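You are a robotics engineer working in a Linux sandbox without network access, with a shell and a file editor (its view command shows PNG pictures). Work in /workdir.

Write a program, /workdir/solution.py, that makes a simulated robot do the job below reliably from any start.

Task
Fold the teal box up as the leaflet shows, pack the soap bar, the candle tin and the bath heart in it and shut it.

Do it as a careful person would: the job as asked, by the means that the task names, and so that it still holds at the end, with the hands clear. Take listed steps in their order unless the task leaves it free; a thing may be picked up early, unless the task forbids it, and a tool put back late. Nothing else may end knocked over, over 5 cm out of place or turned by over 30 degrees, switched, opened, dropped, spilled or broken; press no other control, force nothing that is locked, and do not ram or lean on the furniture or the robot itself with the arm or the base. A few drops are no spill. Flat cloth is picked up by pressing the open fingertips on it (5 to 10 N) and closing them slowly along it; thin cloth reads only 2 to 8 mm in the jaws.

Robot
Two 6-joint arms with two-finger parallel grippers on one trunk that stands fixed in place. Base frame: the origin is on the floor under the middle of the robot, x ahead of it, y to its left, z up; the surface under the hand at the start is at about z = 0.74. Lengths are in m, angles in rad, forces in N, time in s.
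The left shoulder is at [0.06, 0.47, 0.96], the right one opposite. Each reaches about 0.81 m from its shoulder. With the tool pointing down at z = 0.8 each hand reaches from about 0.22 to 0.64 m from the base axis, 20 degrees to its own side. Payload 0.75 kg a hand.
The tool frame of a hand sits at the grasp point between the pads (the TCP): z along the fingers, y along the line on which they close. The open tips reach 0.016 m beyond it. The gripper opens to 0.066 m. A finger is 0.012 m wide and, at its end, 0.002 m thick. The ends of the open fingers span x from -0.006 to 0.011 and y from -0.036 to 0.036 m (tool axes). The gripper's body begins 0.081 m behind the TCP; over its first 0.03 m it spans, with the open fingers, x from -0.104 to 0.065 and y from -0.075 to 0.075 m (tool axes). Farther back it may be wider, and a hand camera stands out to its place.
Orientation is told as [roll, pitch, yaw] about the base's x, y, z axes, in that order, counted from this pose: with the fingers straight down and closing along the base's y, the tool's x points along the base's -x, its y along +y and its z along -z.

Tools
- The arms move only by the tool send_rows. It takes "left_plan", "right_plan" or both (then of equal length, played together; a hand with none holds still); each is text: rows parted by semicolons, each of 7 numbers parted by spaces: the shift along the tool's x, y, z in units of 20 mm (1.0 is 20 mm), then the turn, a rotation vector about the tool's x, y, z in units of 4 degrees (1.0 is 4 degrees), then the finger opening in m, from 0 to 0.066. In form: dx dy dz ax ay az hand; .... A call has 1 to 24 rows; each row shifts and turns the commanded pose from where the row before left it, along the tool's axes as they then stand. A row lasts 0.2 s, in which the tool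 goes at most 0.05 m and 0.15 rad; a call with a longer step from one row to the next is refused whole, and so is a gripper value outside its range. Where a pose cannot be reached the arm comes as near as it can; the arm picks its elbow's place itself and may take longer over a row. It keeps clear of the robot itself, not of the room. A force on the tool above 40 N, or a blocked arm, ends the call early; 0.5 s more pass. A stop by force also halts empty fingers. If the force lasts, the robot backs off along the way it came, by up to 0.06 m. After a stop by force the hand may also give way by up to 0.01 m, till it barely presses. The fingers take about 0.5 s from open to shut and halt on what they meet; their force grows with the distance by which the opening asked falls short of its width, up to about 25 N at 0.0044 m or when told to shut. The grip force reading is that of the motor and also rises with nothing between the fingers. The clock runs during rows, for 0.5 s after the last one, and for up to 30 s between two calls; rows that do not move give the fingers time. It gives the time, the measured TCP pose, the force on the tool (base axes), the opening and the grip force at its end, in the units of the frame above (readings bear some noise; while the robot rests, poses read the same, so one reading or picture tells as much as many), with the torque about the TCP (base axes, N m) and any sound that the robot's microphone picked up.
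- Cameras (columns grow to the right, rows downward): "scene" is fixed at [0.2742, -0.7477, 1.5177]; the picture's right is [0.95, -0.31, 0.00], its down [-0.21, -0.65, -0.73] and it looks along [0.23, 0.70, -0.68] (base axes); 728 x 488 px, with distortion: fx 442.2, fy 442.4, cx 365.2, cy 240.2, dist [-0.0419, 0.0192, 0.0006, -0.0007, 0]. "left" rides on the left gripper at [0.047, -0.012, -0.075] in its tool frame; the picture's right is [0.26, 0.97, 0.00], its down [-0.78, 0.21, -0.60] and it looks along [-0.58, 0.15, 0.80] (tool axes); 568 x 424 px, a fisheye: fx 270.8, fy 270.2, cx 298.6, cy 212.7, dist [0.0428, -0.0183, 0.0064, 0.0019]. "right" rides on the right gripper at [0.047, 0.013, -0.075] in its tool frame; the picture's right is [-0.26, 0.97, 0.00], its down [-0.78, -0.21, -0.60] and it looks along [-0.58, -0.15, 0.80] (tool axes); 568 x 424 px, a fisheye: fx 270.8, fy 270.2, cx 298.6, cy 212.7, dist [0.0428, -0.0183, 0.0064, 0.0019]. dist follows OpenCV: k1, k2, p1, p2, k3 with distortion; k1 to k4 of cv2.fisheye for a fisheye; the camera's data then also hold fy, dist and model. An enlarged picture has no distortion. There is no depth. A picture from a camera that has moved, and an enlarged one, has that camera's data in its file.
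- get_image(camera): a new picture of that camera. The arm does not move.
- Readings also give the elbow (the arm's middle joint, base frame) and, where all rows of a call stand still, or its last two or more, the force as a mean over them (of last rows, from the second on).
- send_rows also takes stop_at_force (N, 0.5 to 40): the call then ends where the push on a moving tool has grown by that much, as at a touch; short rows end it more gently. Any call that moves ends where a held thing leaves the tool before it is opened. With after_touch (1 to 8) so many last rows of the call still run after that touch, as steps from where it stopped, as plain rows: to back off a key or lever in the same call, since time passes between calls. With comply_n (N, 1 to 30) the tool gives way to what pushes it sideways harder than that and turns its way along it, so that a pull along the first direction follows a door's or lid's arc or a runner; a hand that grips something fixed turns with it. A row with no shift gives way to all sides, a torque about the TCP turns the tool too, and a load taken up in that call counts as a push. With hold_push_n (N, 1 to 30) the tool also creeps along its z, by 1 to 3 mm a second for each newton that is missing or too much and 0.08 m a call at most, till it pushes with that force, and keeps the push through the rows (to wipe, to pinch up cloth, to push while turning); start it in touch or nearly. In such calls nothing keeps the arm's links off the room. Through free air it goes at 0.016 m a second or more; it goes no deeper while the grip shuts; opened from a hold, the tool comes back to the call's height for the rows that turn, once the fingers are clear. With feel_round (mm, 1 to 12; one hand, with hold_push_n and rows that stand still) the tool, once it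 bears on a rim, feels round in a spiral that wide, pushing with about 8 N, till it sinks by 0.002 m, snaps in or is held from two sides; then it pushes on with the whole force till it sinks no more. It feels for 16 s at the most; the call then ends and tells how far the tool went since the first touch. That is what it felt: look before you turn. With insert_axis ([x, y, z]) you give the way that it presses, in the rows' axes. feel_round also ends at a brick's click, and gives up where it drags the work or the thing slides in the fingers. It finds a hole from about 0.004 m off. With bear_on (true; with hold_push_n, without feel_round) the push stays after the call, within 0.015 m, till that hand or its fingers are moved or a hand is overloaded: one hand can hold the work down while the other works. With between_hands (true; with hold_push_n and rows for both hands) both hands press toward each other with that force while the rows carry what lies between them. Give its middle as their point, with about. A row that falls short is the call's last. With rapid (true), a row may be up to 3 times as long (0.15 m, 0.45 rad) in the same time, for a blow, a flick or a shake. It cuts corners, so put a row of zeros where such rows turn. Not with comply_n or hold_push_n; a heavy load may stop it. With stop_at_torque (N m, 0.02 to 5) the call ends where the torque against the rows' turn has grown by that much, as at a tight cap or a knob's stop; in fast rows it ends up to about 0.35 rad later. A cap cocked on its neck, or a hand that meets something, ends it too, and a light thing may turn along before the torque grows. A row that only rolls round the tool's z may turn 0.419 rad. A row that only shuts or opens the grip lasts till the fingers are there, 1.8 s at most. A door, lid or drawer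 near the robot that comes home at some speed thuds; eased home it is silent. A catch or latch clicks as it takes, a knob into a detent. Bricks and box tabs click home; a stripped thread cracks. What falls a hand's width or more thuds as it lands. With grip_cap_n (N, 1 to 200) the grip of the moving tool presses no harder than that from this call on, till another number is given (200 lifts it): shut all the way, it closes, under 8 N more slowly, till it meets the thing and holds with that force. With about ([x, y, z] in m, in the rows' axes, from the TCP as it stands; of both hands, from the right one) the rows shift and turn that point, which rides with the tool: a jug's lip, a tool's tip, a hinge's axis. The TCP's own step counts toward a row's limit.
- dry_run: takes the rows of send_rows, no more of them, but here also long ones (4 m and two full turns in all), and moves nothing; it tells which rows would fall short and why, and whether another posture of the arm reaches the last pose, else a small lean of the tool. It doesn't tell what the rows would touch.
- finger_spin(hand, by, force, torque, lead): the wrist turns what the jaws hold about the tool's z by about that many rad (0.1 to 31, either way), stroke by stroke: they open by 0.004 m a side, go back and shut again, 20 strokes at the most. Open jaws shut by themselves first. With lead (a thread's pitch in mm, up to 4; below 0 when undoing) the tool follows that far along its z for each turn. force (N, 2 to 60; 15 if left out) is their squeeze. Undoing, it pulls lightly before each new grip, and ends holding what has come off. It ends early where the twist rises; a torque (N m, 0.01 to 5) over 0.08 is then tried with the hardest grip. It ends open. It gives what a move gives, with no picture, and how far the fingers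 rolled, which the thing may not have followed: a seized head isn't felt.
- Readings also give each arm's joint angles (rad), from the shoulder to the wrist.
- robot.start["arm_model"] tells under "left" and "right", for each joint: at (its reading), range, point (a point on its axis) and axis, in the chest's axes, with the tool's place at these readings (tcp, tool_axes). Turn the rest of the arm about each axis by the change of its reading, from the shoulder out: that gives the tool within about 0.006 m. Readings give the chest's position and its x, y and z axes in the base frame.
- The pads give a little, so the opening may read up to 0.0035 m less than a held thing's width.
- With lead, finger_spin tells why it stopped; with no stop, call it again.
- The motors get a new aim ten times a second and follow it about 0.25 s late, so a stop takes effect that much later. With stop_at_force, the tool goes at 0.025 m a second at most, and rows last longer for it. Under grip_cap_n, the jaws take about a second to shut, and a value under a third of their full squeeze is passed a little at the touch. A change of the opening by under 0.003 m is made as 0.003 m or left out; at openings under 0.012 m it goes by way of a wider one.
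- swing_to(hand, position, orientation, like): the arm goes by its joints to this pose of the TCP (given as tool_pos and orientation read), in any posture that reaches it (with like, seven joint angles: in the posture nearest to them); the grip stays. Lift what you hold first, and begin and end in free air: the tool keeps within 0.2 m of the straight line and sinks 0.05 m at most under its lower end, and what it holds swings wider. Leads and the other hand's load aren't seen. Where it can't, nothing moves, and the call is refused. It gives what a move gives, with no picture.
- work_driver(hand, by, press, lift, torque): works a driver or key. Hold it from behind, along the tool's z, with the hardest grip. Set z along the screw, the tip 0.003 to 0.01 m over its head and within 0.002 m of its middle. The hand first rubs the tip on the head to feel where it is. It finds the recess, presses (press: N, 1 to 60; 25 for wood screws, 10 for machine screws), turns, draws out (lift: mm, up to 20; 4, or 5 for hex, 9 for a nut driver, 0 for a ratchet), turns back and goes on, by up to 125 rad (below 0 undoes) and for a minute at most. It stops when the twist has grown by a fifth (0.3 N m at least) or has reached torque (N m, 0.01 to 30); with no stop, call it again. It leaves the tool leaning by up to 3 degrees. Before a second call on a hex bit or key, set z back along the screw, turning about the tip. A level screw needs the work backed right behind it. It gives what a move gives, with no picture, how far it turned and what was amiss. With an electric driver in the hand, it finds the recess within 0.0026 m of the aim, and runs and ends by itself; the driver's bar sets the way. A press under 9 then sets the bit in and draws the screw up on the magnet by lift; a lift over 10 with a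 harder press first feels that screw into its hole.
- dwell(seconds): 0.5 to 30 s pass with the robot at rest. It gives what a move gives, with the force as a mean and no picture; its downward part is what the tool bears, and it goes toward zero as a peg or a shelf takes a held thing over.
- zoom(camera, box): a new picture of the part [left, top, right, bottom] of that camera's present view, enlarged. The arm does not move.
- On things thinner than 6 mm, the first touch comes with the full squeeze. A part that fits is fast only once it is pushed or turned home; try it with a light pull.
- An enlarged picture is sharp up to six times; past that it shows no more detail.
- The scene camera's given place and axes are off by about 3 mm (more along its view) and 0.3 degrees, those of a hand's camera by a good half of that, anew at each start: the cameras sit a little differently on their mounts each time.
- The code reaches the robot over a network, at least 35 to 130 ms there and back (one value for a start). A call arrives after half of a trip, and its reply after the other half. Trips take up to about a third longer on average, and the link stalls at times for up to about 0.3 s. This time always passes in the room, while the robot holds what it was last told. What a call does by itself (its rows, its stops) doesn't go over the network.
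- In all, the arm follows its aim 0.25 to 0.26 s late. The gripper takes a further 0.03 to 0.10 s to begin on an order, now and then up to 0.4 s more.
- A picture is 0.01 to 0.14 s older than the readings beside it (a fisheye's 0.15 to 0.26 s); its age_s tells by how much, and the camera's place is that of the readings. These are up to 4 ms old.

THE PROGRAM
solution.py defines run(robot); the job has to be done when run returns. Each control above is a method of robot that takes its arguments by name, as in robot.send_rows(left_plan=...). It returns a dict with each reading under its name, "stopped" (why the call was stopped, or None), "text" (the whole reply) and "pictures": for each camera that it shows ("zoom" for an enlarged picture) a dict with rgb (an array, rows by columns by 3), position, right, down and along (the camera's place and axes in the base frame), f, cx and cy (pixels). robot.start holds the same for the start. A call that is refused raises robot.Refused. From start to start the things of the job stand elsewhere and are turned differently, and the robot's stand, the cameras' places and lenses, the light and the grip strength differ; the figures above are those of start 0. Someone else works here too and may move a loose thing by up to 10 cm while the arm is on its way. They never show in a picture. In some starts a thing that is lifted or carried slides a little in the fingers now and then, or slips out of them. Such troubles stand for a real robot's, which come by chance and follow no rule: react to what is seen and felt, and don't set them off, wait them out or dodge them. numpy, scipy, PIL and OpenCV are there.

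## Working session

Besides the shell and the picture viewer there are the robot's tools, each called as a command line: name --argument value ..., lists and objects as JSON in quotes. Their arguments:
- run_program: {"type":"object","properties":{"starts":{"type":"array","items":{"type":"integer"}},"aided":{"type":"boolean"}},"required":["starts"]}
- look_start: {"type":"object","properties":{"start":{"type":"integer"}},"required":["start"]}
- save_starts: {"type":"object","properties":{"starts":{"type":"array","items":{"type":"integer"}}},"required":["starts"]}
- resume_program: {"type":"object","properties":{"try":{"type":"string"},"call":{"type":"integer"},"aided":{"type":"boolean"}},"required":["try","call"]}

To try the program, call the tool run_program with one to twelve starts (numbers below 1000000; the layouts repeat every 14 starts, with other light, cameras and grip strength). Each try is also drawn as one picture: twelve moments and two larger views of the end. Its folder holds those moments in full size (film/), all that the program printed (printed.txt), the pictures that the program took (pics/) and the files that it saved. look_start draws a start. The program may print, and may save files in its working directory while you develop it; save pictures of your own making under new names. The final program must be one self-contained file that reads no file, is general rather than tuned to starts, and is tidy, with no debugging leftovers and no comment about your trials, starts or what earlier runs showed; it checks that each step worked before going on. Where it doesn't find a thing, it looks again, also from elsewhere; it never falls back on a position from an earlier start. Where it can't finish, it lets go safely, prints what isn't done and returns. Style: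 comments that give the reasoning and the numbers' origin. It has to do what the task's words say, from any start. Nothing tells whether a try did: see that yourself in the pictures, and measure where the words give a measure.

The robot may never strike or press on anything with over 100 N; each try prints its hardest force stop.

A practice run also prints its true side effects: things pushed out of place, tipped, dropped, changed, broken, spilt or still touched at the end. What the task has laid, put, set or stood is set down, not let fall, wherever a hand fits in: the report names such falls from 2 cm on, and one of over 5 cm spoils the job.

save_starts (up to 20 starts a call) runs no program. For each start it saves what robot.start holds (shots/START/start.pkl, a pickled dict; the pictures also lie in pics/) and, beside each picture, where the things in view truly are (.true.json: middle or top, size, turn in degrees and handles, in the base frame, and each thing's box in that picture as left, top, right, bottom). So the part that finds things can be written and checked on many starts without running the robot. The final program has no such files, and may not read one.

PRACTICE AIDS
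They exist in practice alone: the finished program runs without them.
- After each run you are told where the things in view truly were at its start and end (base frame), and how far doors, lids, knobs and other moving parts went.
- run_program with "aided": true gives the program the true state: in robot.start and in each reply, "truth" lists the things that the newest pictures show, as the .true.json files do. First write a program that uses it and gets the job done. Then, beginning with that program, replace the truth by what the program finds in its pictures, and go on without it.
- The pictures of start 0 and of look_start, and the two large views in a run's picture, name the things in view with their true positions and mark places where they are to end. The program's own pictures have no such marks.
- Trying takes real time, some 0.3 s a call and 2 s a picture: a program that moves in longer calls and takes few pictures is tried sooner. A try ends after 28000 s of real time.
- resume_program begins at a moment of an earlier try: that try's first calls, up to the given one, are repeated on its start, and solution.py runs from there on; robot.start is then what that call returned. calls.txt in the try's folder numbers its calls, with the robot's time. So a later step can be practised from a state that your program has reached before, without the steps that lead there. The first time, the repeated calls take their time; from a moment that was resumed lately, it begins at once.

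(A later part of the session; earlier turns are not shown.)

run_program --starts '[200,201,202,203,204,205,206,207,208,209,210,213]'

```text
start 200: the program ran to its end; ended at 971 s after 444 calls; force stops 0; side effects: none; picture: runs/085_start200/film.png
truly, at the start (base frame, m): teal box middle [0.368, -0.004, 0.741], turned 178.0 degrees; soap bar middle [0.3, 0.245, 0.752], turned 112.0 degrees; teal box inside top [0.368, -0.006, 0.743], turned 178.0 degrees; candle tin middle [0.528, -0.404, 0.753], turned 135.0 degrees; bath heart middle [0.546, 0.358, 0.751], turned 119.0 degrees; teal box inner wall middle [0.374, 0.171, 0.741], turned to 0.0 degrees (shut 90.0, open 0.0); teal box wall top middle [0.373, 0.142, 0.741], turned to -0.0 degrees (shut 90.0, open 0.0); teal box front wall middle [0.372, 0.113, 0.741], turned to -0.0 degrees (shut 90.0, open 0.0); teal box left front ear middle [0.484, 0.11, 0.741], turned to -0.0 degrees (shut 90.0, open 0.0); teal box right front ear middle [0.26, 0.117, 0.741], turned to -0.0 degrees (shut 90.0, open 0.0); teal box right back ear middle [0.252, -0.117, 0.741], turned to 0.0 degrees (shut 90.0, open 0.0); teal box right side middle [0.256, 0.0, 0.741], turned to 0.0 degrees (shut 90.0, open 0.0); teal box back wall middle [0.364, -0.121, 0.741], turned to -0.0 degrees (shut 90.0, open 0.0); teal box right lid wing middle [0.259, -0.233, 0.741], turned to 0.0 degrees (shut 90.0, open 0.0); teal box lid middle [0.361, -0.233, 0.741], turned to 0.0 degrees (shut 90.0, open 0.0); teal box left side middle [0.48, -0.008, 0.741], turned to 0.0 degrees (shut 90.0, open 0.0)
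truly, at the end (base frame, m): teal box wall top middle [0.369, 0.109, 0.792], turned to 94.3 degrees (shut 90.0, open 0.0); teal box lid flap middle [0.37, 0.101, 0.773], turned to 87.7 degrees (shut 90.0, open 0.0); teal box front wall middle [0.369, 0.113, 0.767], turned to 89.5 degrees (shut 90.0, open 0.0); teal box lid middle [0.372, 0.014, 0.793], turned to 91.8 degrees (shut 90.0, open 0.0); teal box right lid wing middle [0.29, 0.015, 0.774], turned to 89.0 degrees (shut 90.0, open 0.0); teal box right side middle [0.286, 0.018, 0.767], turned to 90.3 degrees (shut 90.0, open 0.0); teal box left side middle [0.458, 0.024, 0.767], turned to 91.4 degrees (shut 90.0, open 0.0); teal box back wall middle [0.375, -0.072, 0.767], turned to 87.5 degrees (shut 90.0, open 0.0); leaflet middle [0.695, -0.024, 0.873], turned -83.0 degrees
truly, parts that move: teal box inner wall turns from 90 (shut) to 0 (open) degrees: 0 at the start, 0 to 109.3 on the way, 84.9 at the end; teal box wall top turns from 90 (shut) to 0 (open) degrees: -0 at the start, -0 to 98.4 on the way, 94.3 at the end; teal box front wall turns from 90 (shut) to 0 (open) degrees: -0 at the start, -0.1 to 90.7 on the way, 89.5 at the end; teal box left front ear turns from 90 (shut) to 0 (open) degrees: -0 at the start, -74.1 to 170.6 on the way, 89.6 at the end; teal box right front ear turns from 90 (shut) to 0 (open) degrees: -0 at the start, -70.5 to 172 on the way, 89.6 at the end; teal box right back ear turns from 90 (shut) to 0 (open) degrees: 0 at the start, -70.5 to 172 on the way, 89.8 at the end; teal box right side turns from 90 (shut) to 0 (open) degrees: 0 at the start, 0 to 158.4 on the way, 90.3 at the end; teal box back wall turns from 90 (shut) to 0 (open) degrees: -0 at the start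, -0.7 to 90.5 on the way, 87.5 at the end
The box is folded, packed and shut.

start 201: the program ran to its end; ended at 1094 s after 501 calls; force stops 0; side effects: none; picture: runs/085_start201/film.png
truly, at the start (base frame, m): teal box middle [0.282, 0.0, 0.741], turned 153.0 degrees; soap bar middle [0.232, 0.289, 0.752], turned -63.0 degrees; teal box inside top [0.281, -0.002, 0.743], turned 153.0 degrees; candle tin middle [0.378, -0.512, 0.753], turned 132.0 degrees; bath heart middle [0.402, 0.317, 0.751], turned 137.0 degrees; teal box inner wall middle [0.362, 0.155, 0.741], turned to -0.0 degrees (shut 90.0, open 0.0); teal box left back ear middle [0.327, -0.156, 0.741], turned to 0.0 degrees (shut 90.0, open 0.0); teal box wall top middle [0.349, 0.129, 0.741], turned to -0.0 degrees (shut 90.0, open 0.0); teal box front wall middle [0.336, 0.104, 0.741], turned to -0.0 degrees (shut 90.0, open 0.0); teal box left side middle [0.381, -0.052, 0.741], turned to 0.0 degrees (shut 90.0, open 0.0); teal box back wall middle [0.227, -0.104, 0.741], turned to -0.0 degrees (shut 90.0, open 0.0); teal box left lid wing middle [0.265, -0.254, 0.741], turned to 0.0 degrees (shut 90.0, open 0.0); teal box left front ear middle [0.435, 0.052, 0.741], turned to -0.0 degrees (shut 90.0, open 0.0); teal box right front ear middle [0.236, 0.156, 0.741], turned to -0.0 degrees (shut 90.0, open 0.0); teal box lid middle [0.176, -0.204, 0.741], turned to 0.0 degrees (shut 90.0, open 0.0); leaflet middle [0.62, 0.036, 0.873], turned -80.0 degrees
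truly, at the end (base frame, m): teal box middle [0.386, 0.007, 0.741], turned -172.0 degrees; teal box wall top middle [0.374, 0.095, 0.792], turned to 90.6 degrees (shut 90.0, open 0.0); teal box front wall middle [0.374, 0.098, 0.767], turned to 89.4 degrees (shut 90.0, open 0.0); teal box lid flap middle [0.375, 0.087, 0.769], turned to 87.7 degrees (shut 90.0, open 0.0); teal box inner wall middle [0.375, 0.091, 0.767], turned to 88.7 degrees (shut 90.0, open 0.0); teal box lid middle [0.387, 0.001, 0.791], turned to 92.1 degrees (shut 90.0, open 0.0); teal box right lid wing middle [0.306, -0.007, 0.772], turned to 92.8 degrees (shut 90.0, open 0.0); teal box left side middle [0.472, 0.018, 0.767], turned to 89.3 degrees (shut 90.0, open 0.0); teal box right side middle [0.3, -0.005, 0.767], turned to 89.3 degrees (shut 90.0, open 0.0); leaflet middle [0.62, 0.036, 0.873], turned -80.0 degrees; teal box back wall middle [0.398, -0.085, 0.767], turned to 88.5 degrees (shut 90.0, open 0.0)
truly, parts that move: teal box inner wall turns from 90 (shut) to 0 (open) degrees: -0 at the start, -0.1 to 109.2 on the way, 88.7 at the end; teal box left back ear turns from 90 (shut) to 0 (open) degrees: 0 at the start, -44 to 165.1 on the way, 89.5 at the end; teal box wall top turns from 90 (shut) to 0 (open) degrees: -0 at the start, -0.4 to 97.3 on the way, 90.6 at the end; teal box front wall turns from 90 (shut) to 0 (open) degrees: -0 at the start, -0.1 to 90.8 on the way, 89.4 at the end; teal box left side turns from 90 (shut) to 0 (open) degrees: 0 at the start, 0 to 151.1 on the way, 89.3 at the end; teal box back wall turns from 90 (shut) to 0 (open) degrees: -0 at the start, -0 to 90.5 on the way, 88.5 at the end; teal box left lid wing turns from 90 (shut) to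 0 (open) degrees: 0 at the start, -0.4 to 156.7 on the way, 89.5 at the end; teal box left front ear turns from 90 (shut) to 0 (open) degrees: -0 at the start, -44.1 to 172 on the way, 89.6 at the end
The box is folded, packed and shut.

start 202: the program ran to its end; ended at 1039 s after 480 calls; force stops 1, the hardest at 40 N; side effects: none; picture: runs/085_start202/film.png
truly, at the start (base frame, m): teal box middle [0.327, 0.05, 0.741], turned 176.0 degrees; soap bar middle [0.234, 0.406, 0.752], turned -56.0 degrees; teal box inside top [0.327, 0.049, 0.743], turned 176.0 degrees; candle tin middle [0.408, -0.341, 0.753], turned 153.0 degrees; bath heart middle [0.516, 0.257, 0.751], turned -151.0 degrees; teal box back wall middle [0.318, -0.067, 0.741], turned to -0.0 degrees (shut 90.0, open 0.0); teal box inner wall middle [0.339, 0.225, 0.741], turned to 0.0 degrees (shut 90.0, open 0.0); teal box wall top middle [0.337, 0.196, 0.741], turned to -0.0 degrees (shut 90.0, open 0.0); teal box right back ear middle [0.207, -0.058, 0.741], turned to 0.0 degrees (shut 90.0, open 0.0); teal box front wall middle [0.335, 0.167, 0.741], turned to -0.0 degrees (shut 90.0, open 0.0); teal box left front ear middle [0.447, 0.16, 0.741], turned to -0.0 degrees (shut 90.0, open 0.0); teal box lid middle [0.311, -0.178, 0.741], turned to 0.0 degrees (shut 90.0, open 0.0); teal box right side middle [0.215, 0.058, 0.741], turned to 0.0 degrees (shut 90.0, open 0.0); teal box right lid wing middle [0.209, -0.174, 0.741], turned to 0.0 degrees (shut 90.0, open 0.0); teal box left back ear middle [0.43, -0.074, 0.741], turned to 0.0 degrees (shut 90.0, open 0.0); teal box right front ear middle [0.223, 0.176, 0.741], turned to -0.0 degrees (shut 90.0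, open 0.0)
truly, at the end (base frame, m): teal box wall top middle [0.382, 0.115, 0.792], turned to 94.0 degrees (shut 90.0, open 0.0); teal box front wall middle [0.382, 0.119, 0.767], turned to 89.5 degrees (shut 90.0, open 0.0); teal box lid flap middle [0.382, 0.107, 0.769], turned to 86.6 degrees (shut 90.0, open 0.0); teal box inner wall middle [0.382, 0.111, 0.767], turned to 85.2 degrees (shut 90.0, open 0.0); teal box lid middle [0.383, 0.02, 0.791], turned to 93.2 degrees (shut 90.0, open 0.0); teal box right side middle [0.297, 0.025, 0.767], turned to 90.2 degrees (shut 90.0, open 0.0); teal box left side middle [0.47, 0.028, 0.767], turned to 90.1 degrees (shut 90.0, open 0.0); teal box back wall middle [0.385, -0.066, 0.767], turned to 87.6 degrees (shut 90.0, open 0.0)
truly, parts that move: teal box back wall turns from 90 (shut) to 0 (open) degrees: -0 at the start, -0.7 to 90.5 on the way, 87.6 at the end; teal box inner wall turns from 90 (shut) to 0 (open) degrees: 0 at the start, 0 to 110.2 on the way, 85.2 at the end; teal box wall top turns from 90 (shut) to 0 (open) degrees: -0 at the start, -0 to 97.7 on the way, 94 at the end; teal box right back ear turns from 90 (shut) to 0 (open) degrees: 0 at the start, -71.8 to 172 on the way, 90.6 at the end; teal box front wall turns from 90 (shut) to 0 (open) degrees: -0 at the start, -0.1 to 90.6 on the way, 89.5 at the end; teal box left front ear turns from 90 (shut) to 0 (open) degrees: -0 at the start, -69.5 to 164.8 on the way, 89.6 at the end; teal box lid turns from 90 (shut) to 0 (open) degrees: 0 at the start, -0.1 to 93.2 on the way, 93.2 at the end; teal box right side turns from 90 (shut) to 0 (open) degrees: 0 at the start, 0 to 158.9 on the way, 90.2 at the end
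Backing off: stopped in row 2 (left hand): the force on the tool passed its limit at 40 N (the readings are from after the stop); the commanded pose is now the measured one.
The box is folded, packed and shut.

start 203: the program ran to its end; ended at 1113 s after 515 calls; force stops 0; side effects: none; picture: runs/085_start203/film.png
truly, at the start (base frame, m): teal box middle [0.377, 0.031, 0.741], turned 171.0 degrees; soap bar middle [0.629, 0.256, 0.752], turned -62.0 degrees; teal box inside top [0.377, 0.03, 0.743], turned 171.0 degrees; candle tin middle [0.544, -0.276, 0.753], turned -43.0 degrees; bath heart middle [0.403, 0.335, 0.751], turned -8.0 degrees; teal box inner wall middle [0.404, 0.204, 0.741], turned to 0.0 degrees (shut 90.0, open 0.0); teal box wall top middle [0.4, 0.176, 0.741], turned to -0.0 degrees (shut 90.0, open 0.0); teal box front wall middle [0.395, 0.147, 0.741], turned to -0.0 degrees (shut 90.0, open 0.0); teal box right front ear middle [0.285, 0.165, 0.741], turned to -0.0 degrees (shut 90.0, open 0.0); teal box left front ear middle [0.506, 0.13, 0.741], turned to -0.0 degrees (shut 90.0, open 0.0); teal box right back ear middle [0.249, -0.067, 0.741], turned to 0.0 degrees (shut 90.0, open 0.0); teal box right side middle [0.267, 0.048, 0.741], turned to 0.0 degrees (shut 90.0, open 0.0); teal box back wall middle [0.36, -0.085, 0.741], turned to -0.0 degrees (shut 90.0, open 0.0); teal box right lid wing middle [0.241, -0.183, 0.741], turned to 0.0 degrees (shut 90.0, open 0.0); teal box lid middle [0.343, -0.195, 0.741], turned to 0.0 degrees (shut 90.0, open 0.0); teal box left side middle [0.488, 0.014, 0.741], turned to 0.0 degrees (shut 90.0, open 0.0)
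truly, at the end (base frame, m): teal box wall top middle [0.412, 0.172, 0.792], turned to 93.6 degrees (shut 90.0, open 0.0); teal box lid flap middle [0.411, 0.165, 0.772], turned to 88.9 degrees (shut 90.0, open 0.0); teal box right lid wing middle [0.306, 0.087, 0.8], turned to -20.2 degrees (shut 90.0, open 0.0); teal box front wall middle [0.412, 0.176, 0.767], turned to 89.5 degrees (shut 90.0, open 0.0); teal box inner wall middle [0.412, 0.168, 0.767], turned to 85.6 degrees (shut 90.0, open 0.0); teal box lid middle [0.406, 0.078, 0.793], turned to 91.0 degrees (shut 90.0, open 0.0); teal box right side middle [0.32, 0.089, 0.767], turned to 89.5 degrees (shut 90.0, open 0.0); teal box left side middle [0.493, 0.079, 0.767], turned to 90.2 degrees (shut 90.0, open 0.0); teal box back wall middle [0.402, -0.008, 0.767], turned to 88.7 degrees (shut 90.0, open 0.0)
truly, parts that move: teal box inner wall turns from 90 (shut) to 0 (open) degrees: 0 at the start, 0 to 109.2 on the way, 85.6 at the end; teal box wall top turns from 90 (shut) to 0 (open) degrees: -0 at the start, -0.3 to 97.5 on the way, 93.6 at the end; teal box front wall turns from 90 (shut) to 0 (open) degrees: -0 at the start, -0.1 to 90.8 on the way, 89.5 at the end; teal box right front ear turns from 90 (shut) to 0 (open) degrees: -0 at the start, -72.5 to 172 on the way, 89.6 at the end; teal box left front ear turns from 90 (shut) to 0 (open) degrees: -0 at the start, -69.9 to 166.7 on the way, 89.6 at the end; teal box right back ear turns from 90 (shut) to 0 (open) degrees: 0 at the start, -72.4 to 172 on the way, 92.5 at the end; teal box right side turns from 90 (shut) to 0 (open) degrees: 0 at the start, 0 to 159.1 on the way, 89.5 at the end; teal box back wall turns from 90 (shut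) to 0 (open) degrees: -0 at the start, -0.1 to 90.9 on the way, 88.7 at the end
Backing off: the box is not where it was.
Backing off: the box is not where it was.
Backing off: the jaws missed the candle tin.
Backing off: something is in the way of the lid.
Backing off: something is in the way of the lid.
The box is folded, packed and shut.

start 204: the program ran to its end; ended at 1000 s after 479 calls; force stops 0; side effects: none; picture: runs/085_start204/film.png
truly, at the start (base frame, m): teal box middle [0.389, 0.11, 0.741], turned 174.0 degrees; soap bar middle [0.572, 0.12, 0.752], turned -113.0 degrees; teal box inside top [0.389, 0.108, 0.743], turned 174.0 degrees; candle tin middle [0.564, -0.203, 0.753], turned 83.0 degrees; bath heart middle [0.403, 0.371, 0.751], turned -23.0 degrees; teal box lid middle [0.365, -0.118, 0.741], turned to 0.0 degrees (shut 90.0, open 0.0); teal box inner wall middle [0.408, 0.284, 0.741], turned to 0.0 degrees (shut 90.0, open 0.0); teal box wall top middle [0.405, 0.255, 0.741], turned to -0.0 degrees (shut 90.0, open 0.0); teal box back wall middle [0.377, -0.007, 0.741], turned to -0.0 degrees (shut 90.0, open 0.0); teal box right lid wing middle [0.263, -0.111, 0.741], turned to 0.0 degrees (shut 90.0, open 0.0); teal box front wall middle [0.402, 0.227, 0.741], turned to -0.0 degrees (shut 90.0, open 0.0); teal box right back ear middle [0.265, 0.006, 0.741], turned to 0.0 degrees (shut 90.0, open 0.0); teal box right front ear middle [0.29, 0.239, 0.741], turned to -0.0 degrees (shut 90.0, open 0.0); teal box left lid wing middle [0.466, -0.132, 0.741], turned to 0.0 degrees (shut 90.0, open 0.0); teal box lid flap middle [0.354, -0.225, 0.741], turned to 0.0 degrees (shut 90.0, open 0.0); teal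 box left front ear middle [0.513, 0.215, 0.741], turned to -0.0 degrees (shut 90.0, open 0.0)
truly, at the end (base frame, m): teal box wall top middle [0.381, 0.11, 0.792], turned to 93.9 degrees (shut 90.0, open 0.0); teal box front wall middle [0.38, 0.114, 0.767], turned to 89.5 degrees (shut 90.0, open 0.0); teal box lid flap middle [0.381, 0.102, 0.772], turned to 87.5 degrees (shut 90.0, open 0.0); teal box inner wall middle [0.381, 0.107, 0.767], turned to 85.2 degrees (shut 90.0, open 0.0); teal box lid middle [0.387, 0.015, 0.793], turned to 92.2 degrees (shut 90.0, open 0.0); teal box right lid wing middle [0.305, 0.013, 0.773], turned to 89.5 degrees (shut 90.0, open 0.0); teal box right side middle [0.301, 0.016, 0.767], turned to 90.1 degrees (shut 90.0, open 0.0); teal box left side middle [0.473, 0.028, 0.767], turned to 90.3 degrees (shut 90.0, open 0.0); teal box back wall middle [0.393, -0.07, 0.767], turned to 87.7 degrees (shut 90.0, open 0.0); leaflet middle [0.76, 0.143, 0.873], turned -88.0 degrees
truly, parts that move: teal box lid turns from 90 (shut) to 0 (open) degrees: 0 at the start, 0 to 92.2 on the way, 92.2 at the end; teal box inner wall turns from 90 (shut) to 0 (open) degrees: 0 at the start, 0 to 109.1 on the way, 85.2 at the end; teal box wall top turns from 90 (shut) to 0 (open) degrees: -0 at the start, -0.2 to 97.9 on the way, 93.9 at the end; teal box back wall turns from 90 (shut) to 0 (open) degrees: -0 at the start, -0.2 to 90.5 on the way, 87.7 at the end; teal box right lid wing turns from 90 (shut) to 0 (open) degrees: 0 at the start, 0 to 165.1 on the way, 89.5 at the end; teal box front wall turns from 90 (shut) to 0 (open) degrees: -0 at the start, -0.1 to 90.7 on the way, 89.5 at the end; teal box right back ear turns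 from 90 (shut) to 0 (open) degrees: 0 at the start, -71.7 to 172 on the way, 91.4 at the end; teal box right front ear turns from 90 (shut) to 0 (open) degrees: -0 at the start, -71.7 to 172 on the way, 89.6 at the end
The box is folded, packed and shut.

start 205: the program ran to its end; ended at 1109 s after 495 calls; force stops 0; side effects: none; picture: runs/085_start205/film.png
truly, at the start (base frame, m): teal box middle [0.431, -0.029, 0.741], turned 168.0 degrees; soap bar middle [0.351, 0.316, 0.752], turned 31.0 degrees; teal box inside top [0.431, -0.031, 0.743], turned 168.0 degrees; candle tin middle [0.647, -0.351, 0.753], turned -170.0 degrees; bath heart middle [0.288, 0.165, 0.751], turned 108.0 degrees; teal box back wall middle [0.407, -0.144, 0.741], turned to -0.0 degrees (shut 90.0, open 0.0); teal box lid middle [0.384, -0.254, 0.741], turned to 0.0 degrees (shut 90.0, open 0.0); teal box right back ear middle [0.298, -0.12, 0.741], turned to 0.0 degrees (shut 90.0, open 0.0); teal box right lid wing middle [0.284, -0.236, 0.741], turned to 0.0 degrees (shut 90.0, open 0.0); teal box left back ear middle [0.517, -0.167, 0.741], turned to 0.0 degrees (shut 90.0, open 0.0); teal box left lid wing middle [0.483, -0.278, 0.741], turned to 0.0 degrees (shut 90.0, open 0.0); teal box right side middle [0.322, -0.006, 0.741], turned to 0.0 degrees (shut 90.0, open 0.0); teal box lid flap middle [0.362, -0.359, 0.741], turned to 0.0 degrees (shut 90.0, open 0.0); teal box left side middle [0.541, -0.053, 0.741], turned to 0.0 degrees (shut 90.0, open 0.0); teal box right front ear middle [0.346, 0.109, 0.741], turned to -0.0 degrees (shut 90.0, open 0.0); teal box front wall middle [0.456, 0.085, 0.741], turned to -0.0 degrees (shut 90.0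, open 0.0)
truly, at the end (base frame, m): teal box wall top middle [0.381, 0.118, 0.792], turned to 94.1 degrees (shut 90.0, open 0.0); teal box front wall middle [0.381, 0.121, 0.767], turned to 89.5 degrees (shut 90.0, open 0.0); teal box lid flap middle [0.381, 0.11, 0.769], turned to 86.6 degrees (shut 90.0, open 0.0); teal box inner wall middle [0.381, 0.114, 0.767], turned to 85.2 degrees (shut 90.0, open 0.0); teal box lid middle [0.381, 0.022, 0.791], turned to 93.1 degrees (shut 90.0, open 0.0); teal box right side middle [0.295, 0.029, 0.767], turned to 90.3 degrees (shut 90.0, open 0.0); teal box left side middle [0.468, 0.03, 0.767], turned to 89.7 degrees (shut 90.0, open 0.0); teal box back wall middle [0.382, -0.063, 0.767], turned to 87.6 degrees (shut 90.0, open 0.0)
truly, parts that move: teal box back wall turns from 90 (shut) to 0 (open) degrees: -0 at the start, -0.1 to 90.5 on the way, 87.6 at the end; teal box lid turns from 90 (shut) to 0 (open) degrees: 0 at the start, -0.1 to 93.1 on the way, 93.1 at the end; teal box right back ear turns from 90 (shut) to 0 (open) degrees: 0 at the start, -71.5 to 172 on the way, 90.3 at the end; teal box right lid wing turns from 90 (shut) to 0 (open) degrees: 0 at the start, 0 to 161.3 on the way, 91.7 at the end; teal box left back ear turns from 90 (shut) to 0 (open) degrees: 0 at the start, -37.6 to 172 on the way, 89.9 at the end; teal box left lid wing turns from 90 (shut) to 0 (open) degrees: 0 at the start, 0 to 168.5 on the way, 93.1 at the end; teal box right side turns from 90 (shut) to 0 (open) degrees: 0 at the start, -0.1 to 158.8 on the way, 90.3 at the end; teal box lid flap turns from 90 (shut) to 0 (open) degrees: 0 at the start, -20.9 to 122.1 on the way, 86.6 at the end
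The box is folded, packed and shut.

start 206: the program ran to its end; ended at 1097 s after 493 calls; force stops 0; side effects: none; picture: runs/085_start206/film.png
truly, at the start (base frame, m): teal box middle [0.394, 0.065, 0.741], turned 162.0 degrees; soap bar middle [0.419, 0.335, 0.752], turned -4.0 degrees; teal box inside top [0.393, 0.063, 0.743], turned 162.0 degrees; candle tin middle [0.508, -0.422, 0.753], turned 4.0 degrees; bath heart middle [0.655, 0.305, 0.751], turned 59.0 degrees; teal box inner wall middle [0.447, 0.231, 0.741], turned to -0.0 degrees (shut 90.0, open 0.0); teal box wall top middle [0.438, 0.204, 0.741], turned to -0.0 degrees (shut 90.0, open 0.0); teal box front wall middle [0.43, 0.177, 0.741], turned to -0.0 degrees (shut 90.0, open 0.0); teal box right front ear middle [0.323, 0.211, 0.741], turned to -0.0 degrees (shut 90.0, open 0.0); teal box right back ear middle [0.251, -0.012, 0.741], turned to 0.0 degrees (shut 90.0, open 0.0); teal box back wall middle [0.358, -0.047, 0.741], turned to -0.0 degrees (shut 90.0, open 0.0); teal box right lid wing middle [0.225, -0.125, 0.741], turned to 0.0 degrees (shut 90.0, open 0.0); teal box lid middle [0.323, -0.153, 0.741], turned to 0.0 degrees (shut 90.0, open 0.0); teal box left front ear middle [0.536, 0.142, 0.741], turned to -0.0 degrees (shut 90.0, open 0.0); teal box right side middle [0.287, 0.099, 0.741], turned to 0.0 degrees (shut 90.0, open 0.0); teal box left back ear middle [0.464, -0.081, 0.741], turned to 0.0 degrees (shut 90.0, open 0.0)
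truly, at the end (base frame, m): teal box wall top middle [0.372, 0.112, 0.792], turned to 94.0 degrees (shut 90.0, open 0.0); teal box front wall middle [0.372, 0.115, 0.767], turned to 89.5 degrees (shut 90.0, open 0.0); teal box lid flap middle [0.372, 0.103, 0.77], turned to 86.8 degrees (shut 90.0, open 0.0); teal box inner wall middle [0.372, 0.108, 0.767], turned to 85.2 degrees (shut 90.0, open 0.0); teal box lid middle [0.375, 0.016, 0.792], turned to 93.0 degrees (shut 90.0, open 0.0); teal box right side middle [0.289, 0.02, 0.767], turned to 90.2 degrees (shut 90.0, open 0.0); teal box left side middle [0.461, 0.026, 0.767], turned to 91.4 degrees (shut 90.0, open 0.0); teal box back wall middle [0.378, -0.07, 0.767], turned to 87.7 degrees (shut 90.0, open 0.0)
truly, parts that move: teal box inner wall turns from 90 (shut) to 0 (open) degrees: -0 at the start, -0 to 109.3 on the way, 85.2 at the end; teal box wall top turns from 90 (shut) to 0 (open) degrees: -0 at the start, -0 to 97.7 on the way, 94 at the end; teal box front wall turns from 90 (shut) to 0 (open) degrees: -0 at the start, -0.1 to 90.7 on the way, 89.5 at the end; teal box right front ear turns from 90 (shut) to 0 (open) degrees: -0 at the start, -71.6 to 172 on the way, 89.6 at the end; teal box right back ear turns from 90 (shut) to 0 (open) degrees: 0 at the start, -71.6 to 172 on the way, 90.7 at the end; teal box back wall turns from 90 (shut) to 0 (open) degrees: -0 at the start, -0 to 90.5 on the way, 87.7 at the end; teal box right lid wing turns from 90 (shut) to 0 (open) degrees: 0 at the start, -0.1 to 163.2 on the way, 93.2 at the end; teal box lid turns from 90 (shut) to 0 (open) degrees: 0 at the start, 0 to 93 on the way, 93 at the end
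Backing off: the jaws missed the soap bar.
The box is folded, packed and shut.

start 207: the program ran to its end; ended at 1378 s after 684 calls; force stops 0; side effects: candle tin was let fall 4 cm into its place; picture: runs/085_start207/film.png
truly, at the start (base frame, m): teal box middle [0.44, -0.056, 0.741], turned -7.0 degrees; soap bar middle [0.328, 0.366, 0.752], turned -107.0 degrees; teal box inside top [0.441, -0.054, 0.743], turned -7.0 degrees; candle tin middle [0.587, -0.309, 0.753], turned 100.0 degrees; bath heart middle [0.482, 0.382, 0.751], turned 118.0 degrees; teal box left lid wing middle [0.369, 0.188, 0.741], turned to 0.0 degrees (shut 90.0, open 0.0); teal box lid middle [0.469, 0.171, 0.741], turned to 0.0 degrees (shut 90.0, open 0.0); teal box left side middle [0.329, -0.042, 0.741], turned to 0.0 degrees (shut 90.0, open 0.0); teal box left front ear middle [0.314, -0.159, 0.741], turned to -0.0 degrees (shut 90.0, open 0.0); teal box lid flap middle [0.483, 0.278, 0.741], turned to 0.0 degrees (shut 90.0, open 0.0); teal box front wall middle [0.426, -0.172, 0.741], turned to -0.0 degrees (shut 90.0, open 0.0); teal box left back ear middle [0.344, 0.074, 0.741], turned to 0.0 degrees (shut 90.0, open 0.0); teal box wall top middle [0.422, -0.201, 0.741], turned to -0.0 degrees (shut 90.0, open 0.0); teal box back wall middle [0.455, 0.06, 0.741], turned to -0.0 degrees (shut 90.0, open 0.0); teal box inner wall middle [0.418, -0.229, 0.741], turned to 0.0 degrees (shut 90.0, open 0.0); teal box right lid wing middle [0.571, 0.162, 0.741], turned to 0.0 degrees (shut 90.0, open 0.0)
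truly, at the end (base frame, m): teal box middle [0.376, -0.024, 0.741], turned -2.0 degrees; soap bar middle [0.401, 0.0, 0.755], turned -91.0 degrees; teal box inside top [0.376, -0.022, 0.743], turned -2.0 degrees; candle tin middle [0.557, -0.248, 0.766], turned 89.0 degrees; bath heart middle [0.462, 0.557, 0.751], turned 118.0 degrees; teal box lid flap middle [0.384, 0.232, 0.907], turned to 64.1 degrees (shut 90.0, open 0.0); teal box wall top middle [0.374, -0.113, 0.792], turned to 93.6 degrees (shut 90.0, open 0.0); teal box front wall middle [0.374, -0.116, 0.767], turned to 89.5 degrees (shut 90.0, open 0.0); teal box inner wall middle [0.374, -0.109, 0.767], turned to 85.5 degrees (shut 90.0, open 0.0); teal box lid middle [0.382, 0.173, 0.829], turned to 6.1 degrees (shut 90.0, open 0.0); teal box left lid wing middle [0.3, 0.165, 0.846], turned to 88.8 degrees (shut 90.0, open 0.0); teal box left side middle [0.29, -0.022, 0.767], turned to 90.1 degrees (shut 90.0, open 0.0); teal box right side middle [0.462, -0.027, 0.767], turned to 91.5 degrees (shut 90.0, open 0.0); teal box right lid wing middle [0.464, 0.16, 0.846], turned to 88.8 degrees (shut 90.0, open 0.0); teal box left back ear middle [0.321, 0.065, 0.767], turned to 92.3 degrees (shut 90.0, open 0.0); teal box right back ear middle [0.436, 0.062, 0.766], turned to 90.7 degrees (shut 90.0, open 0.0)
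truly, parts that move: teal box left lid wing turns from 90 (shut) to 0 (open) degrees: 0 at the start, -0.1 to 161.2 on the way, 88.8 at the end; teal box lid turns from 90 (shut) to 0 (open) degrees: 0 at the start, -0.1 to 20 on the way, 6.1 at the end; teal box left side turns from 90 (shut) to 0 (open) degrees: 0 at the start, 0 to 155.1 on the way, 90.1 at the end; teal box left front ear turns from 90 (shut) to 0 (open) degrees: -0 at the start, -59.3 to 172 on the way, 89.6 at the end; teal box lid flap turns from 90 (shut) to 0 (open) degrees: 0 at the start, -22.1 to 120.2 on the way, 64.1 at the end; teal box front wall turns from 90 (shut) to 0 (open) degrees: -0 at the start, -0.1 to 90.6 on the way, 89.5 at the end; teal box left back ear turns from 90 (shut) to 0 (open) degrees: 0 at the start, -59.2 to 172 on the way, 92.3 at the end; teal box wall top turns from 90 (shut) to 0 (open) degrees: -0 at the start, -0 to 97.7 on the way, 93.6 at the end
Backing off: stopped in row 5 (right hand): the held thing left the tool; the commanded pose is now the measured one.
Backing off: the jaws missed the candle tin.
Backing off: the candle tin is not where it was.
Giving up: could not pack the candle tin.
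Not done: pack the candle tin, pack the bath heart, shut the lid

start 208: the program ran to its end; ended at 1289 s after 628 calls; force stops 0; side effects: none; picture: runs/085_start208/film.png
truly, at the start (base frame, m): teal box middle [0.411, -0.077, 0.741], turned 168.0 degrees; soap bar middle [0.59, 0.301, 0.752], turned -109.0 degrees; teal box inside top [0.411, -0.079, 0.743], turned 168.0 degrees; candle tin middle [0.51, -0.481, 0.753], turned -84.0 degrees; bath heart middle [0.244, 0.162, 0.751], turned -169.0 degrees; teal box right front ear middle [0.326, 0.061, 0.741], turned to -0.0 degrees (shut 90.0, open 0.0); teal box right side middle [0.301, -0.054, 0.741], turned to 0.0 degrees (shut 90.0, open 0.0); teal box back wall middle [0.387, -0.192, 0.741], turned to -0.0 degrees (shut 90.0, open 0.0); teal box lid middle [0.363, -0.301, 0.741], turned to 0.0 degrees (shut 90.0, open 0.0); teal box right back ear middle [0.277, -0.168, 0.741], turned to 0.0 degrees (shut 90.0, open 0.0); teal box front wall middle [0.436, 0.038, 0.741], turned to -0.0 degrees (shut 90.0, open 0.0); teal box right lid wing middle [0.263, -0.283, 0.741], turned to 0.0 degrees (shut 90.0, open 0.0); teal box wall top middle [0.442, 0.066, 0.741], turned to -0.0 degrees (shut 90.0, open 0.0); teal box inner wall middle [0.448, 0.094, 0.741], turned to 0.0 degrees (shut 90.0, open 0.0); teal box left back ear middle [0.496, -0.215, 0.741], turned to 0.0 degrees (shut 90.0, open 0.0); teal box left lid wing middle [0.462, -0.326, 0.741], turned to 0.0 degrees (shut 90.0, open 0.0)
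truly, at the end (base frame, m): teal box wall top middle [0.387, 0.169, 0.792], turned to 90.8 degrees (shut 90.0, open 0.0); teal box lid flap middle [0.388, 0.162, 0.772], turned to 89.6 degrees (shut 90.0, open 0.0); teal box front wall middle [0.387, 0.172, 0.767], turned to 89.4 degrees (shut 90.0, open 0.0); teal box lid middle [0.397, 0.076, 0.793], turned to 90.4 degrees (shut 90.0, open 0.0); teal box right lid wing middle [0.297, 0.068, 0.799], turned to -18.8 degrees (shut 90.0, open 0.0); teal box right side middle [0.31, 0.072, 0.767], turned to 89.2 degrees (shut 90.0, open 0.0); teal box left side middle [0.483, 0.09, 0.767], turned to 89.5 degrees (shut 90.0, open 0.0); teal box back wall middle [0.407, -0.01, 0.767], turned to 89.4 degrees (shut 90.0, open 0.0)
truly, parts that move: teal box right front ear turns from 90 (shut) to 0 (open) degrees: -0 at the start, -52.9 to 172 on the way, 89.6 at the end; teal box right side turns from 90 (shut) to 0 (open) degrees: 0 at the start, 0 to 153.1 on the way, 89.2 at the end; teal box back wall turns from 90 (shut) to 0 (open) degrees: -0 at the start, -0.8 to 90.9 on the way, 89.4 at the end; teal box lid turns from 90 (shut) to 0 (open) degrees: 0 at the start, -0.2 to 90.5 on the way, 90.4 at the end; teal box right back ear turns from 90 (shut) to 0 (open) degrees: 0 at the start, -52.9 to 172 on the way, 91.7 at the end; teal box front wall turns from 90 (shut) to 0 (open) degrees: -0 at the start, -0.1 to 91.2 on the way, 89.4 at the end; teal box right lid wing turns from 90 (shut) to 0 (open) degrees: 0 at the start, -18.8 to 132.9 on the way, -18.8 at the end; teal box wall top turns from 90 (shut) to 0 (open) degrees: -0 at the start, -0 to 92.4 on the way, 90.8 at the end
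Backing off: stopped in row 4 (right hand): the held thing left the tool; the commanded pose is now the measured one.
Backing off: the box is not where it was.
Backing off: the box is not where it was.
Backing off: the box is not where it was.
Backing off: stopped in row 6 (left hand): the held thing left the tool; the commanded pose is now the measured one.
Backing off: something is in the way of the lid.
Backing off: something is in the way of the lid.
Backing off: something is in the way of the lid.
Backing off: something is in the way of the lid.
Backing off: something is in the way of the lid.
Backing off: something is in the way of the lid.
The box is folded, packed and shut.

start 209: the program ran to its end; ended at 1042 s after 496 calls; force stops 1, the hardest at 40 N; side effects: none; picture: runs/085_start209/film.png
truly, at the start (base frame, m): teal box middle [0.351, 0.048, 0.741], turned 158.0 degrees; soap bar middle [0.324, 0.281, 0.752], turned -140.0 degrees; teal box inside top [0.35, 0.047, 0.743], turned 158.0 degrees; candle tin middle [0.55, -0.397, 0.753], turned 53.0 degrees; bath heart middle [0.379, 0.409, 0.751], turned -101.0 degrees; teal box back wall middle [0.306, -0.061, 0.741], turned to -0.0 degrees (shut 90.0, open 0.0); teal box left back ear middle [0.41, -0.102, 0.741], turned to 0.0 degrees (shut 90.0, open 0.0); teal box left side middle [0.455, 0.006, 0.741], turned to 0.0 degrees (shut 90.0, open 0.0); teal box lid middle [0.264, -0.164, 0.741], turned to 0.0 degrees (shut 90.0, open 0.0); teal box right back ear middle [0.203, -0.018, 0.741], turned to 0.0 degrees (shut 90.0, open 0.0); teal box left lid wing middle [0.357, -0.206, 0.741], turned to 0.0 degrees (shut 90.0, open 0.0); teal box right side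 middle [0.247, 0.09, 0.741], turned to 0.0 degrees (shut 90.0, open 0.0); teal box right front ear middle [0.291, 0.199, 0.741], turned to -0.0 degrees (shut 90.0, open 0.0); teal box inner wall middle [0.417, 0.21, 0.741], turned to 0.0 degrees (shut 90.0, open 0.0); teal box right lid wing middle [0.168, -0.129, 0.741], turned to 0.0 degrees (shut 90.0, open 0.0); teal box wall top middle [0.406, 0.183, 0.741], turned to -0.0 degrees (shut 90.0, open 0.0)
truly, at the end (base frame, m): teal box wall top middle [0.386, 0.109, 0.792], turned to 94.0 degrees (shut 90.0, open 0.0); teal box front wall middle [0.386, 0.113, 0.767], turned to 89.5 degrees (shut 90.0, open 0.0); teal box inner wall middle [0.386, 0.106, 0.767], turned to 85.2 degrees (shut 90.0, open 0.0); teal box lid flap middle [0.386, 0.101, 0.769], turned to 86.5 degrees (shut 90.0, open 0.0); teal box lid middle [0.383, 0.014, 0.791], turned to 93.3 degrees (shut 90.0, open 0.0); teal box right side middle [0.297, 0.024, 0.767], turned to 90.2 degrees (shut 90.0, open 0.0); teal box left side middle [0.47, 0.018, 0.767], turned to 90.2 degrees (shut 90.0, open 0.0); teal box back wall middle [0.381, -0.072, 0.767], turned to 87.6 degrees (shut 90.0, open 0.0); leaflet middle [0.654, 0.01, 0.873], turned -98.0 degrees
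truly, parts that move: teal box back wall turns from 90 (shut) to 0 (open) degrees: -0 at the start, -0.2 to 90.5 on the way, 87.6 at the end; teal box left back ear turns from 90 (shut) to 0 (open) degrees: 0 at the start, -69.3 to 168.6 on the way, 89.5 at the end; teal box left side turns from 90 (shut) to 0 (open) degrees: 0 at the start, 0 to 158.2 on the way, 90.2 at the end; teal box lid turns from 90 (shut) to 0 (open) degrees: 0 at the start, -0.2 to 93.3 on the way, 93.3 at the end; teal box right back ear turns from 90 (shut) to 0 (open) degrees: 0 at the start, -73.1 to 172 on the way, 89.8 at the end; teal box left lid wing turns from 90 (shut) to 0 (open) degrees: 0 at the start, 0 to 161.7 on the way, 91.7 at the end; teal box right side turns from 90 (shut) to 0 (open) degrees: 0 at the start, 0 to 159.3 on the way, 90.2 at the end; teal box right front ear turns from 90 (shut) to 0 (open) degrees: -0 at the start, -73.2 to 172 on the way, 89.6 at the end
Backing off: stopped in row 12 (right hand): the force on the tool passed its limit at 40 N (the readings are from after the stop); the commanded pose is now the measured one.
Backing off: the jaws missed the soap bar.
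Backing off: the soap bar is not where it was.
The box is folded, packed and shut.

start 210: the program ran to its end; ended at 1059 s after 472 calls; force stops 0; side effects: none; picture: runs/085_start210/film.png
truly, at the start (base frame, m): teal box middle [0.484, 0.045, 0.741], turned 160.0 degrees; soap bar middle [0.57, 0.464, 0.752], turned -30.0 degrees; teal box inside top [0.484, 0.044, 0.743], turned 160.0 degrees; candle tin middle [0.568, -0.456, 0.753], turned -98.0 degrees; bath heart middle [0.492, 0.314, 0.751], turned 144.0 degrees; teal box right front ear middle [0.419, 0.194, 0.741], turned to -0.0 degrees (shut 90.0, open 0.0); teal box right side middle [0.379, 0.083, 0.741], turned to 0.0 degrees (shut 90.0, open 0.0); teal box front wall middle [0.524, 0.156, 0.741], turned to -0.0 degrees (shut 90.0, open 0.0); teal box wall top middle [0.534, 0.183, 0.741], turned to -0.0 degrees (shut 90.0, open 0.0); teal box right back ear middle [0.339, -0.026, 0.741], turned to 0.0 degrees (shut 90.0, open 0.0); teal box inner wall middle [0.544, 0.209, 0.741], turned to 0.0 degrees (shut 90.0, open 0.0); teal box right lid wing middle [0.309, -0.139, 0.741], turned to 0.0 degrees (shut 90.0, open 0.0); teal box back wall middle [0.444, -0.065, 0.741], turned to -0.0 degrees (shut 90.0, open 0.0); teal box lid middle [0.406, -0.17, 0.741], turned to 0.0 degrees (shut 90.0, open 0.0); teal box left front ear middle [0.63, 0.118, 0.741], turned to -0.0 degrees (shut 90.0, open 0.0); teal box lid flap middle [0.37, -0.271, 0.741], turned to 0.0 degrees (shut 90.0, open 0.0)
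truly, at the end (base frame, m): teal box middle [0.372, 0.014, 0.741], turned -179.0 degrees; teal box wall top middle [0.37, 0.103, 0.792], turned to 93.9 degrees (shut 90.0, open 0.0); teal box front wall middle [0.37, 0.106, 0.767], turned to 89.5 degrees (shut 90.0, open 0.0); teal box lid flap middle [0.37, 0.095, 0.769], turned to 86.7 degrees (shut 90.0, open 0.0); teal box inner wall middle [0.37, 0.099, 0.767], turned to 85.2 degrees (shut 90.0, open 0.0); teal box lid middle [0.372, 0.007, 0.791], turned to 93.0 degrees (shut 90.0, open 0.0); teal box right side middle [0.285, 0.013, 0.767], turned to 90.2 degrees (shut 90.0, open 0.0); teal box left side middle [0.458, 0.016, 0.767], turned to 90.2 degrees (shut 90.0, open 0.0); teal box back wall middle [0.373, -0.078, 0.767], turned to 87.7 degrees (shut 90.0, open 0.0)
truly, parts that move: teal box right front ear turns from 90 (shut) to 0 (open) degrees: -0 at the start, -73.1 to 172 on the way, 89.6 at the end; teal box right side turns from 90 (shut) to 0 (open) degrees: 0 at the start, 0 to 159.3 on the way, 90.2 at the end; teal box front wall turns from 90 (shut) to 0 (open) degrees: -0 at the start, -0.1 to 90.7 on the way, 89.5 at the end; teal box wall top turns from 90 (shut) to 0 (open) degrees: -0 at the start, -0.4 to 97.9 on the way, 93.9 at the end; teal box right back ear turns from 90 (shut) to 0 (open) degrees: 0 at the start, -73.1 to 172 on the way, 90.8 at the end; teal box inner wall turns from 90 (shut) to 0 (open) degrees: 0 at the start, 0 to 110.2 on the way, 85.2 at the end; teal box right lid wing turns from 90 (shut) to 0 (open) degrees: 0 at the start, 0 to 163.3 on the way, 94.4 at the end; teal box back wall turns from 90 (shut) to 0 (open) degrees: -0 at the start, -0.6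 to 90.5 on the way, 87.7 at the end
The box is folded, packed and shut.

start 213: the program ran to its end; ended at 1113 s after 496 calls; force stops 0; side effects: none; picture: runs/085_start213/film.png
truly, at the start (base frame, m): teal box middle [0.386, -0.167, 0.741], turned 14.0 degrees; soap bar middle [0.598, 0.287, 0.752], turned -10.0 degrees; teal box inside top [0.385, -0.166, 0.743], turned 14.0 degrees; candle tin middle [0.446, -0.468, 0.753], turned 71.0 degrees; bath heart middle [0.282, 0.26, 0.751], turned 35.0 degrees; teal box front wall middle [0.415, -0.281, 0.741], turned to -0.0 degrees (shut 90.0, open 0.0); teal box wall top middle [0.422, -0.309, 0.741], turned to -0.0 degrees (shut 90.0, open 0.0); teal box inner wall middle [0.429, -0.336, 0.741], turned to 0.0 degrees (shut 90.0, open 0.0); teal box right front ear middle [0.523, -0.253, 0.741], turned to -0.0 degrees (shut 90.0, open 0.0); teal box left front ear middle [0.306, -0.309, 0.741], turned to -0.0 degrees (shut 90.0, open 0.0); teal box lid middle [0.329, 0.055, 0.741], turned to 0.0 degrees (shut 90.0, open 0.0); teal box right side middle [0.494, -0.139, 0.741], turned to 0.0 degrees (shut 90.0, open 0.0); teal box right lid wing middle [0.427, 0.083, 0.741], turned to 0.0 degrees (shut 90.0, open 0.0); teal box lid flap middle [0.302, 0.159, 0.741], turned to 0.0 degrees (shut 90.0, open 0.0); teal box left side middle [0.277, -0.195, 0.741], turned to 0.0 degrees (shut 90.0, open 0.0); teal box left lid wing middle [0.229, 0.033, 0.741], turned to 0.0 degrees (shut 90.0, open 0.0)
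truly, at the end (base frame, m): teal box wall top middle [0.413, -0.145, 0.792], turned to 93.7 degrees (shut 90.0, open 0.0); teal box lid flap middle [0.413, -0.137, 0.772], turned to 89.7 degrees (shut 90.0, open 0.0); teal box front wall middle [0.414, -0.148, 0.767], turned to 89.5 degrees (shut 90.0, open 0.0); teal box left lid wing middle [0.305, -0.064, 0.8], turned to -19.8 degrees (shut 90.0, open 0.0); teal box lid middle [0.405, -0.051, 0.793], turned to 90.3 degrees (shut 90.0, open 0.0); teal box left side middle [0.319, -0.064, 0.767], turned to 89.4 degrees (shut 90.0, open 0.0); teal box right side middle [0.491, -0.049, 0.767], turned to 90.3 degrees (shut 90.0, open 0.0); teal box back wall middle [0.397, 0.035, 0.767], turned to 89.5 degrees (shut 90.0, open 0.0); leaflet middle [0.724, -0.01, 0.873], turned -90.0 degrees
truly, parts that move: teal box front wall turns from 90 (shut) to 0 (open) degrees: -0 at the start, -0.1 to 90.7 on the way, 89.5 at the end; teal box wall top turns from 90 (shut) to 0 (open) degrees: -0 at the start, -0.1 to 97.9 on the way, 93.7 at the end; teal box inner wall turns from 90 (shut) to 0 (open) degrees: 0 at the start, -0.1 to 109.4 on the way, 85.5 at the end; teal box right front ear turns from 90 (shut) to 0 (open) degrees: -0 at the start, -74.5 to 165 on the way, 89.6 at the end; teal box left front ear turns from 90 (shut) to 0 (open) degrees: -0 at the start, -71.8 to 172 on the way, 89.6 at the end; teal box lid turns from 90 (shut) to 0 (open) degrees: 0 at the start, -0.1 to 90.4 on the way, 90.3 at the end; teal box right side turns from 90 (shut) to 0 (open) degrees: 0 at the start, 0 to 159.7 on the way, 90.3 at the end; teal box right lid wing turns from 90 (shut) to 0 (open) degrees: 0 at the start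, -0.4 to 165.5 on the way, 93.7 at the end
Backing off: the box is not where it was.
Backing off: the box is not where it was.
Backing off: something is in the way of the lid.
Backing off: something is in the way of the lid.
The box is folded, packed and shut.
```

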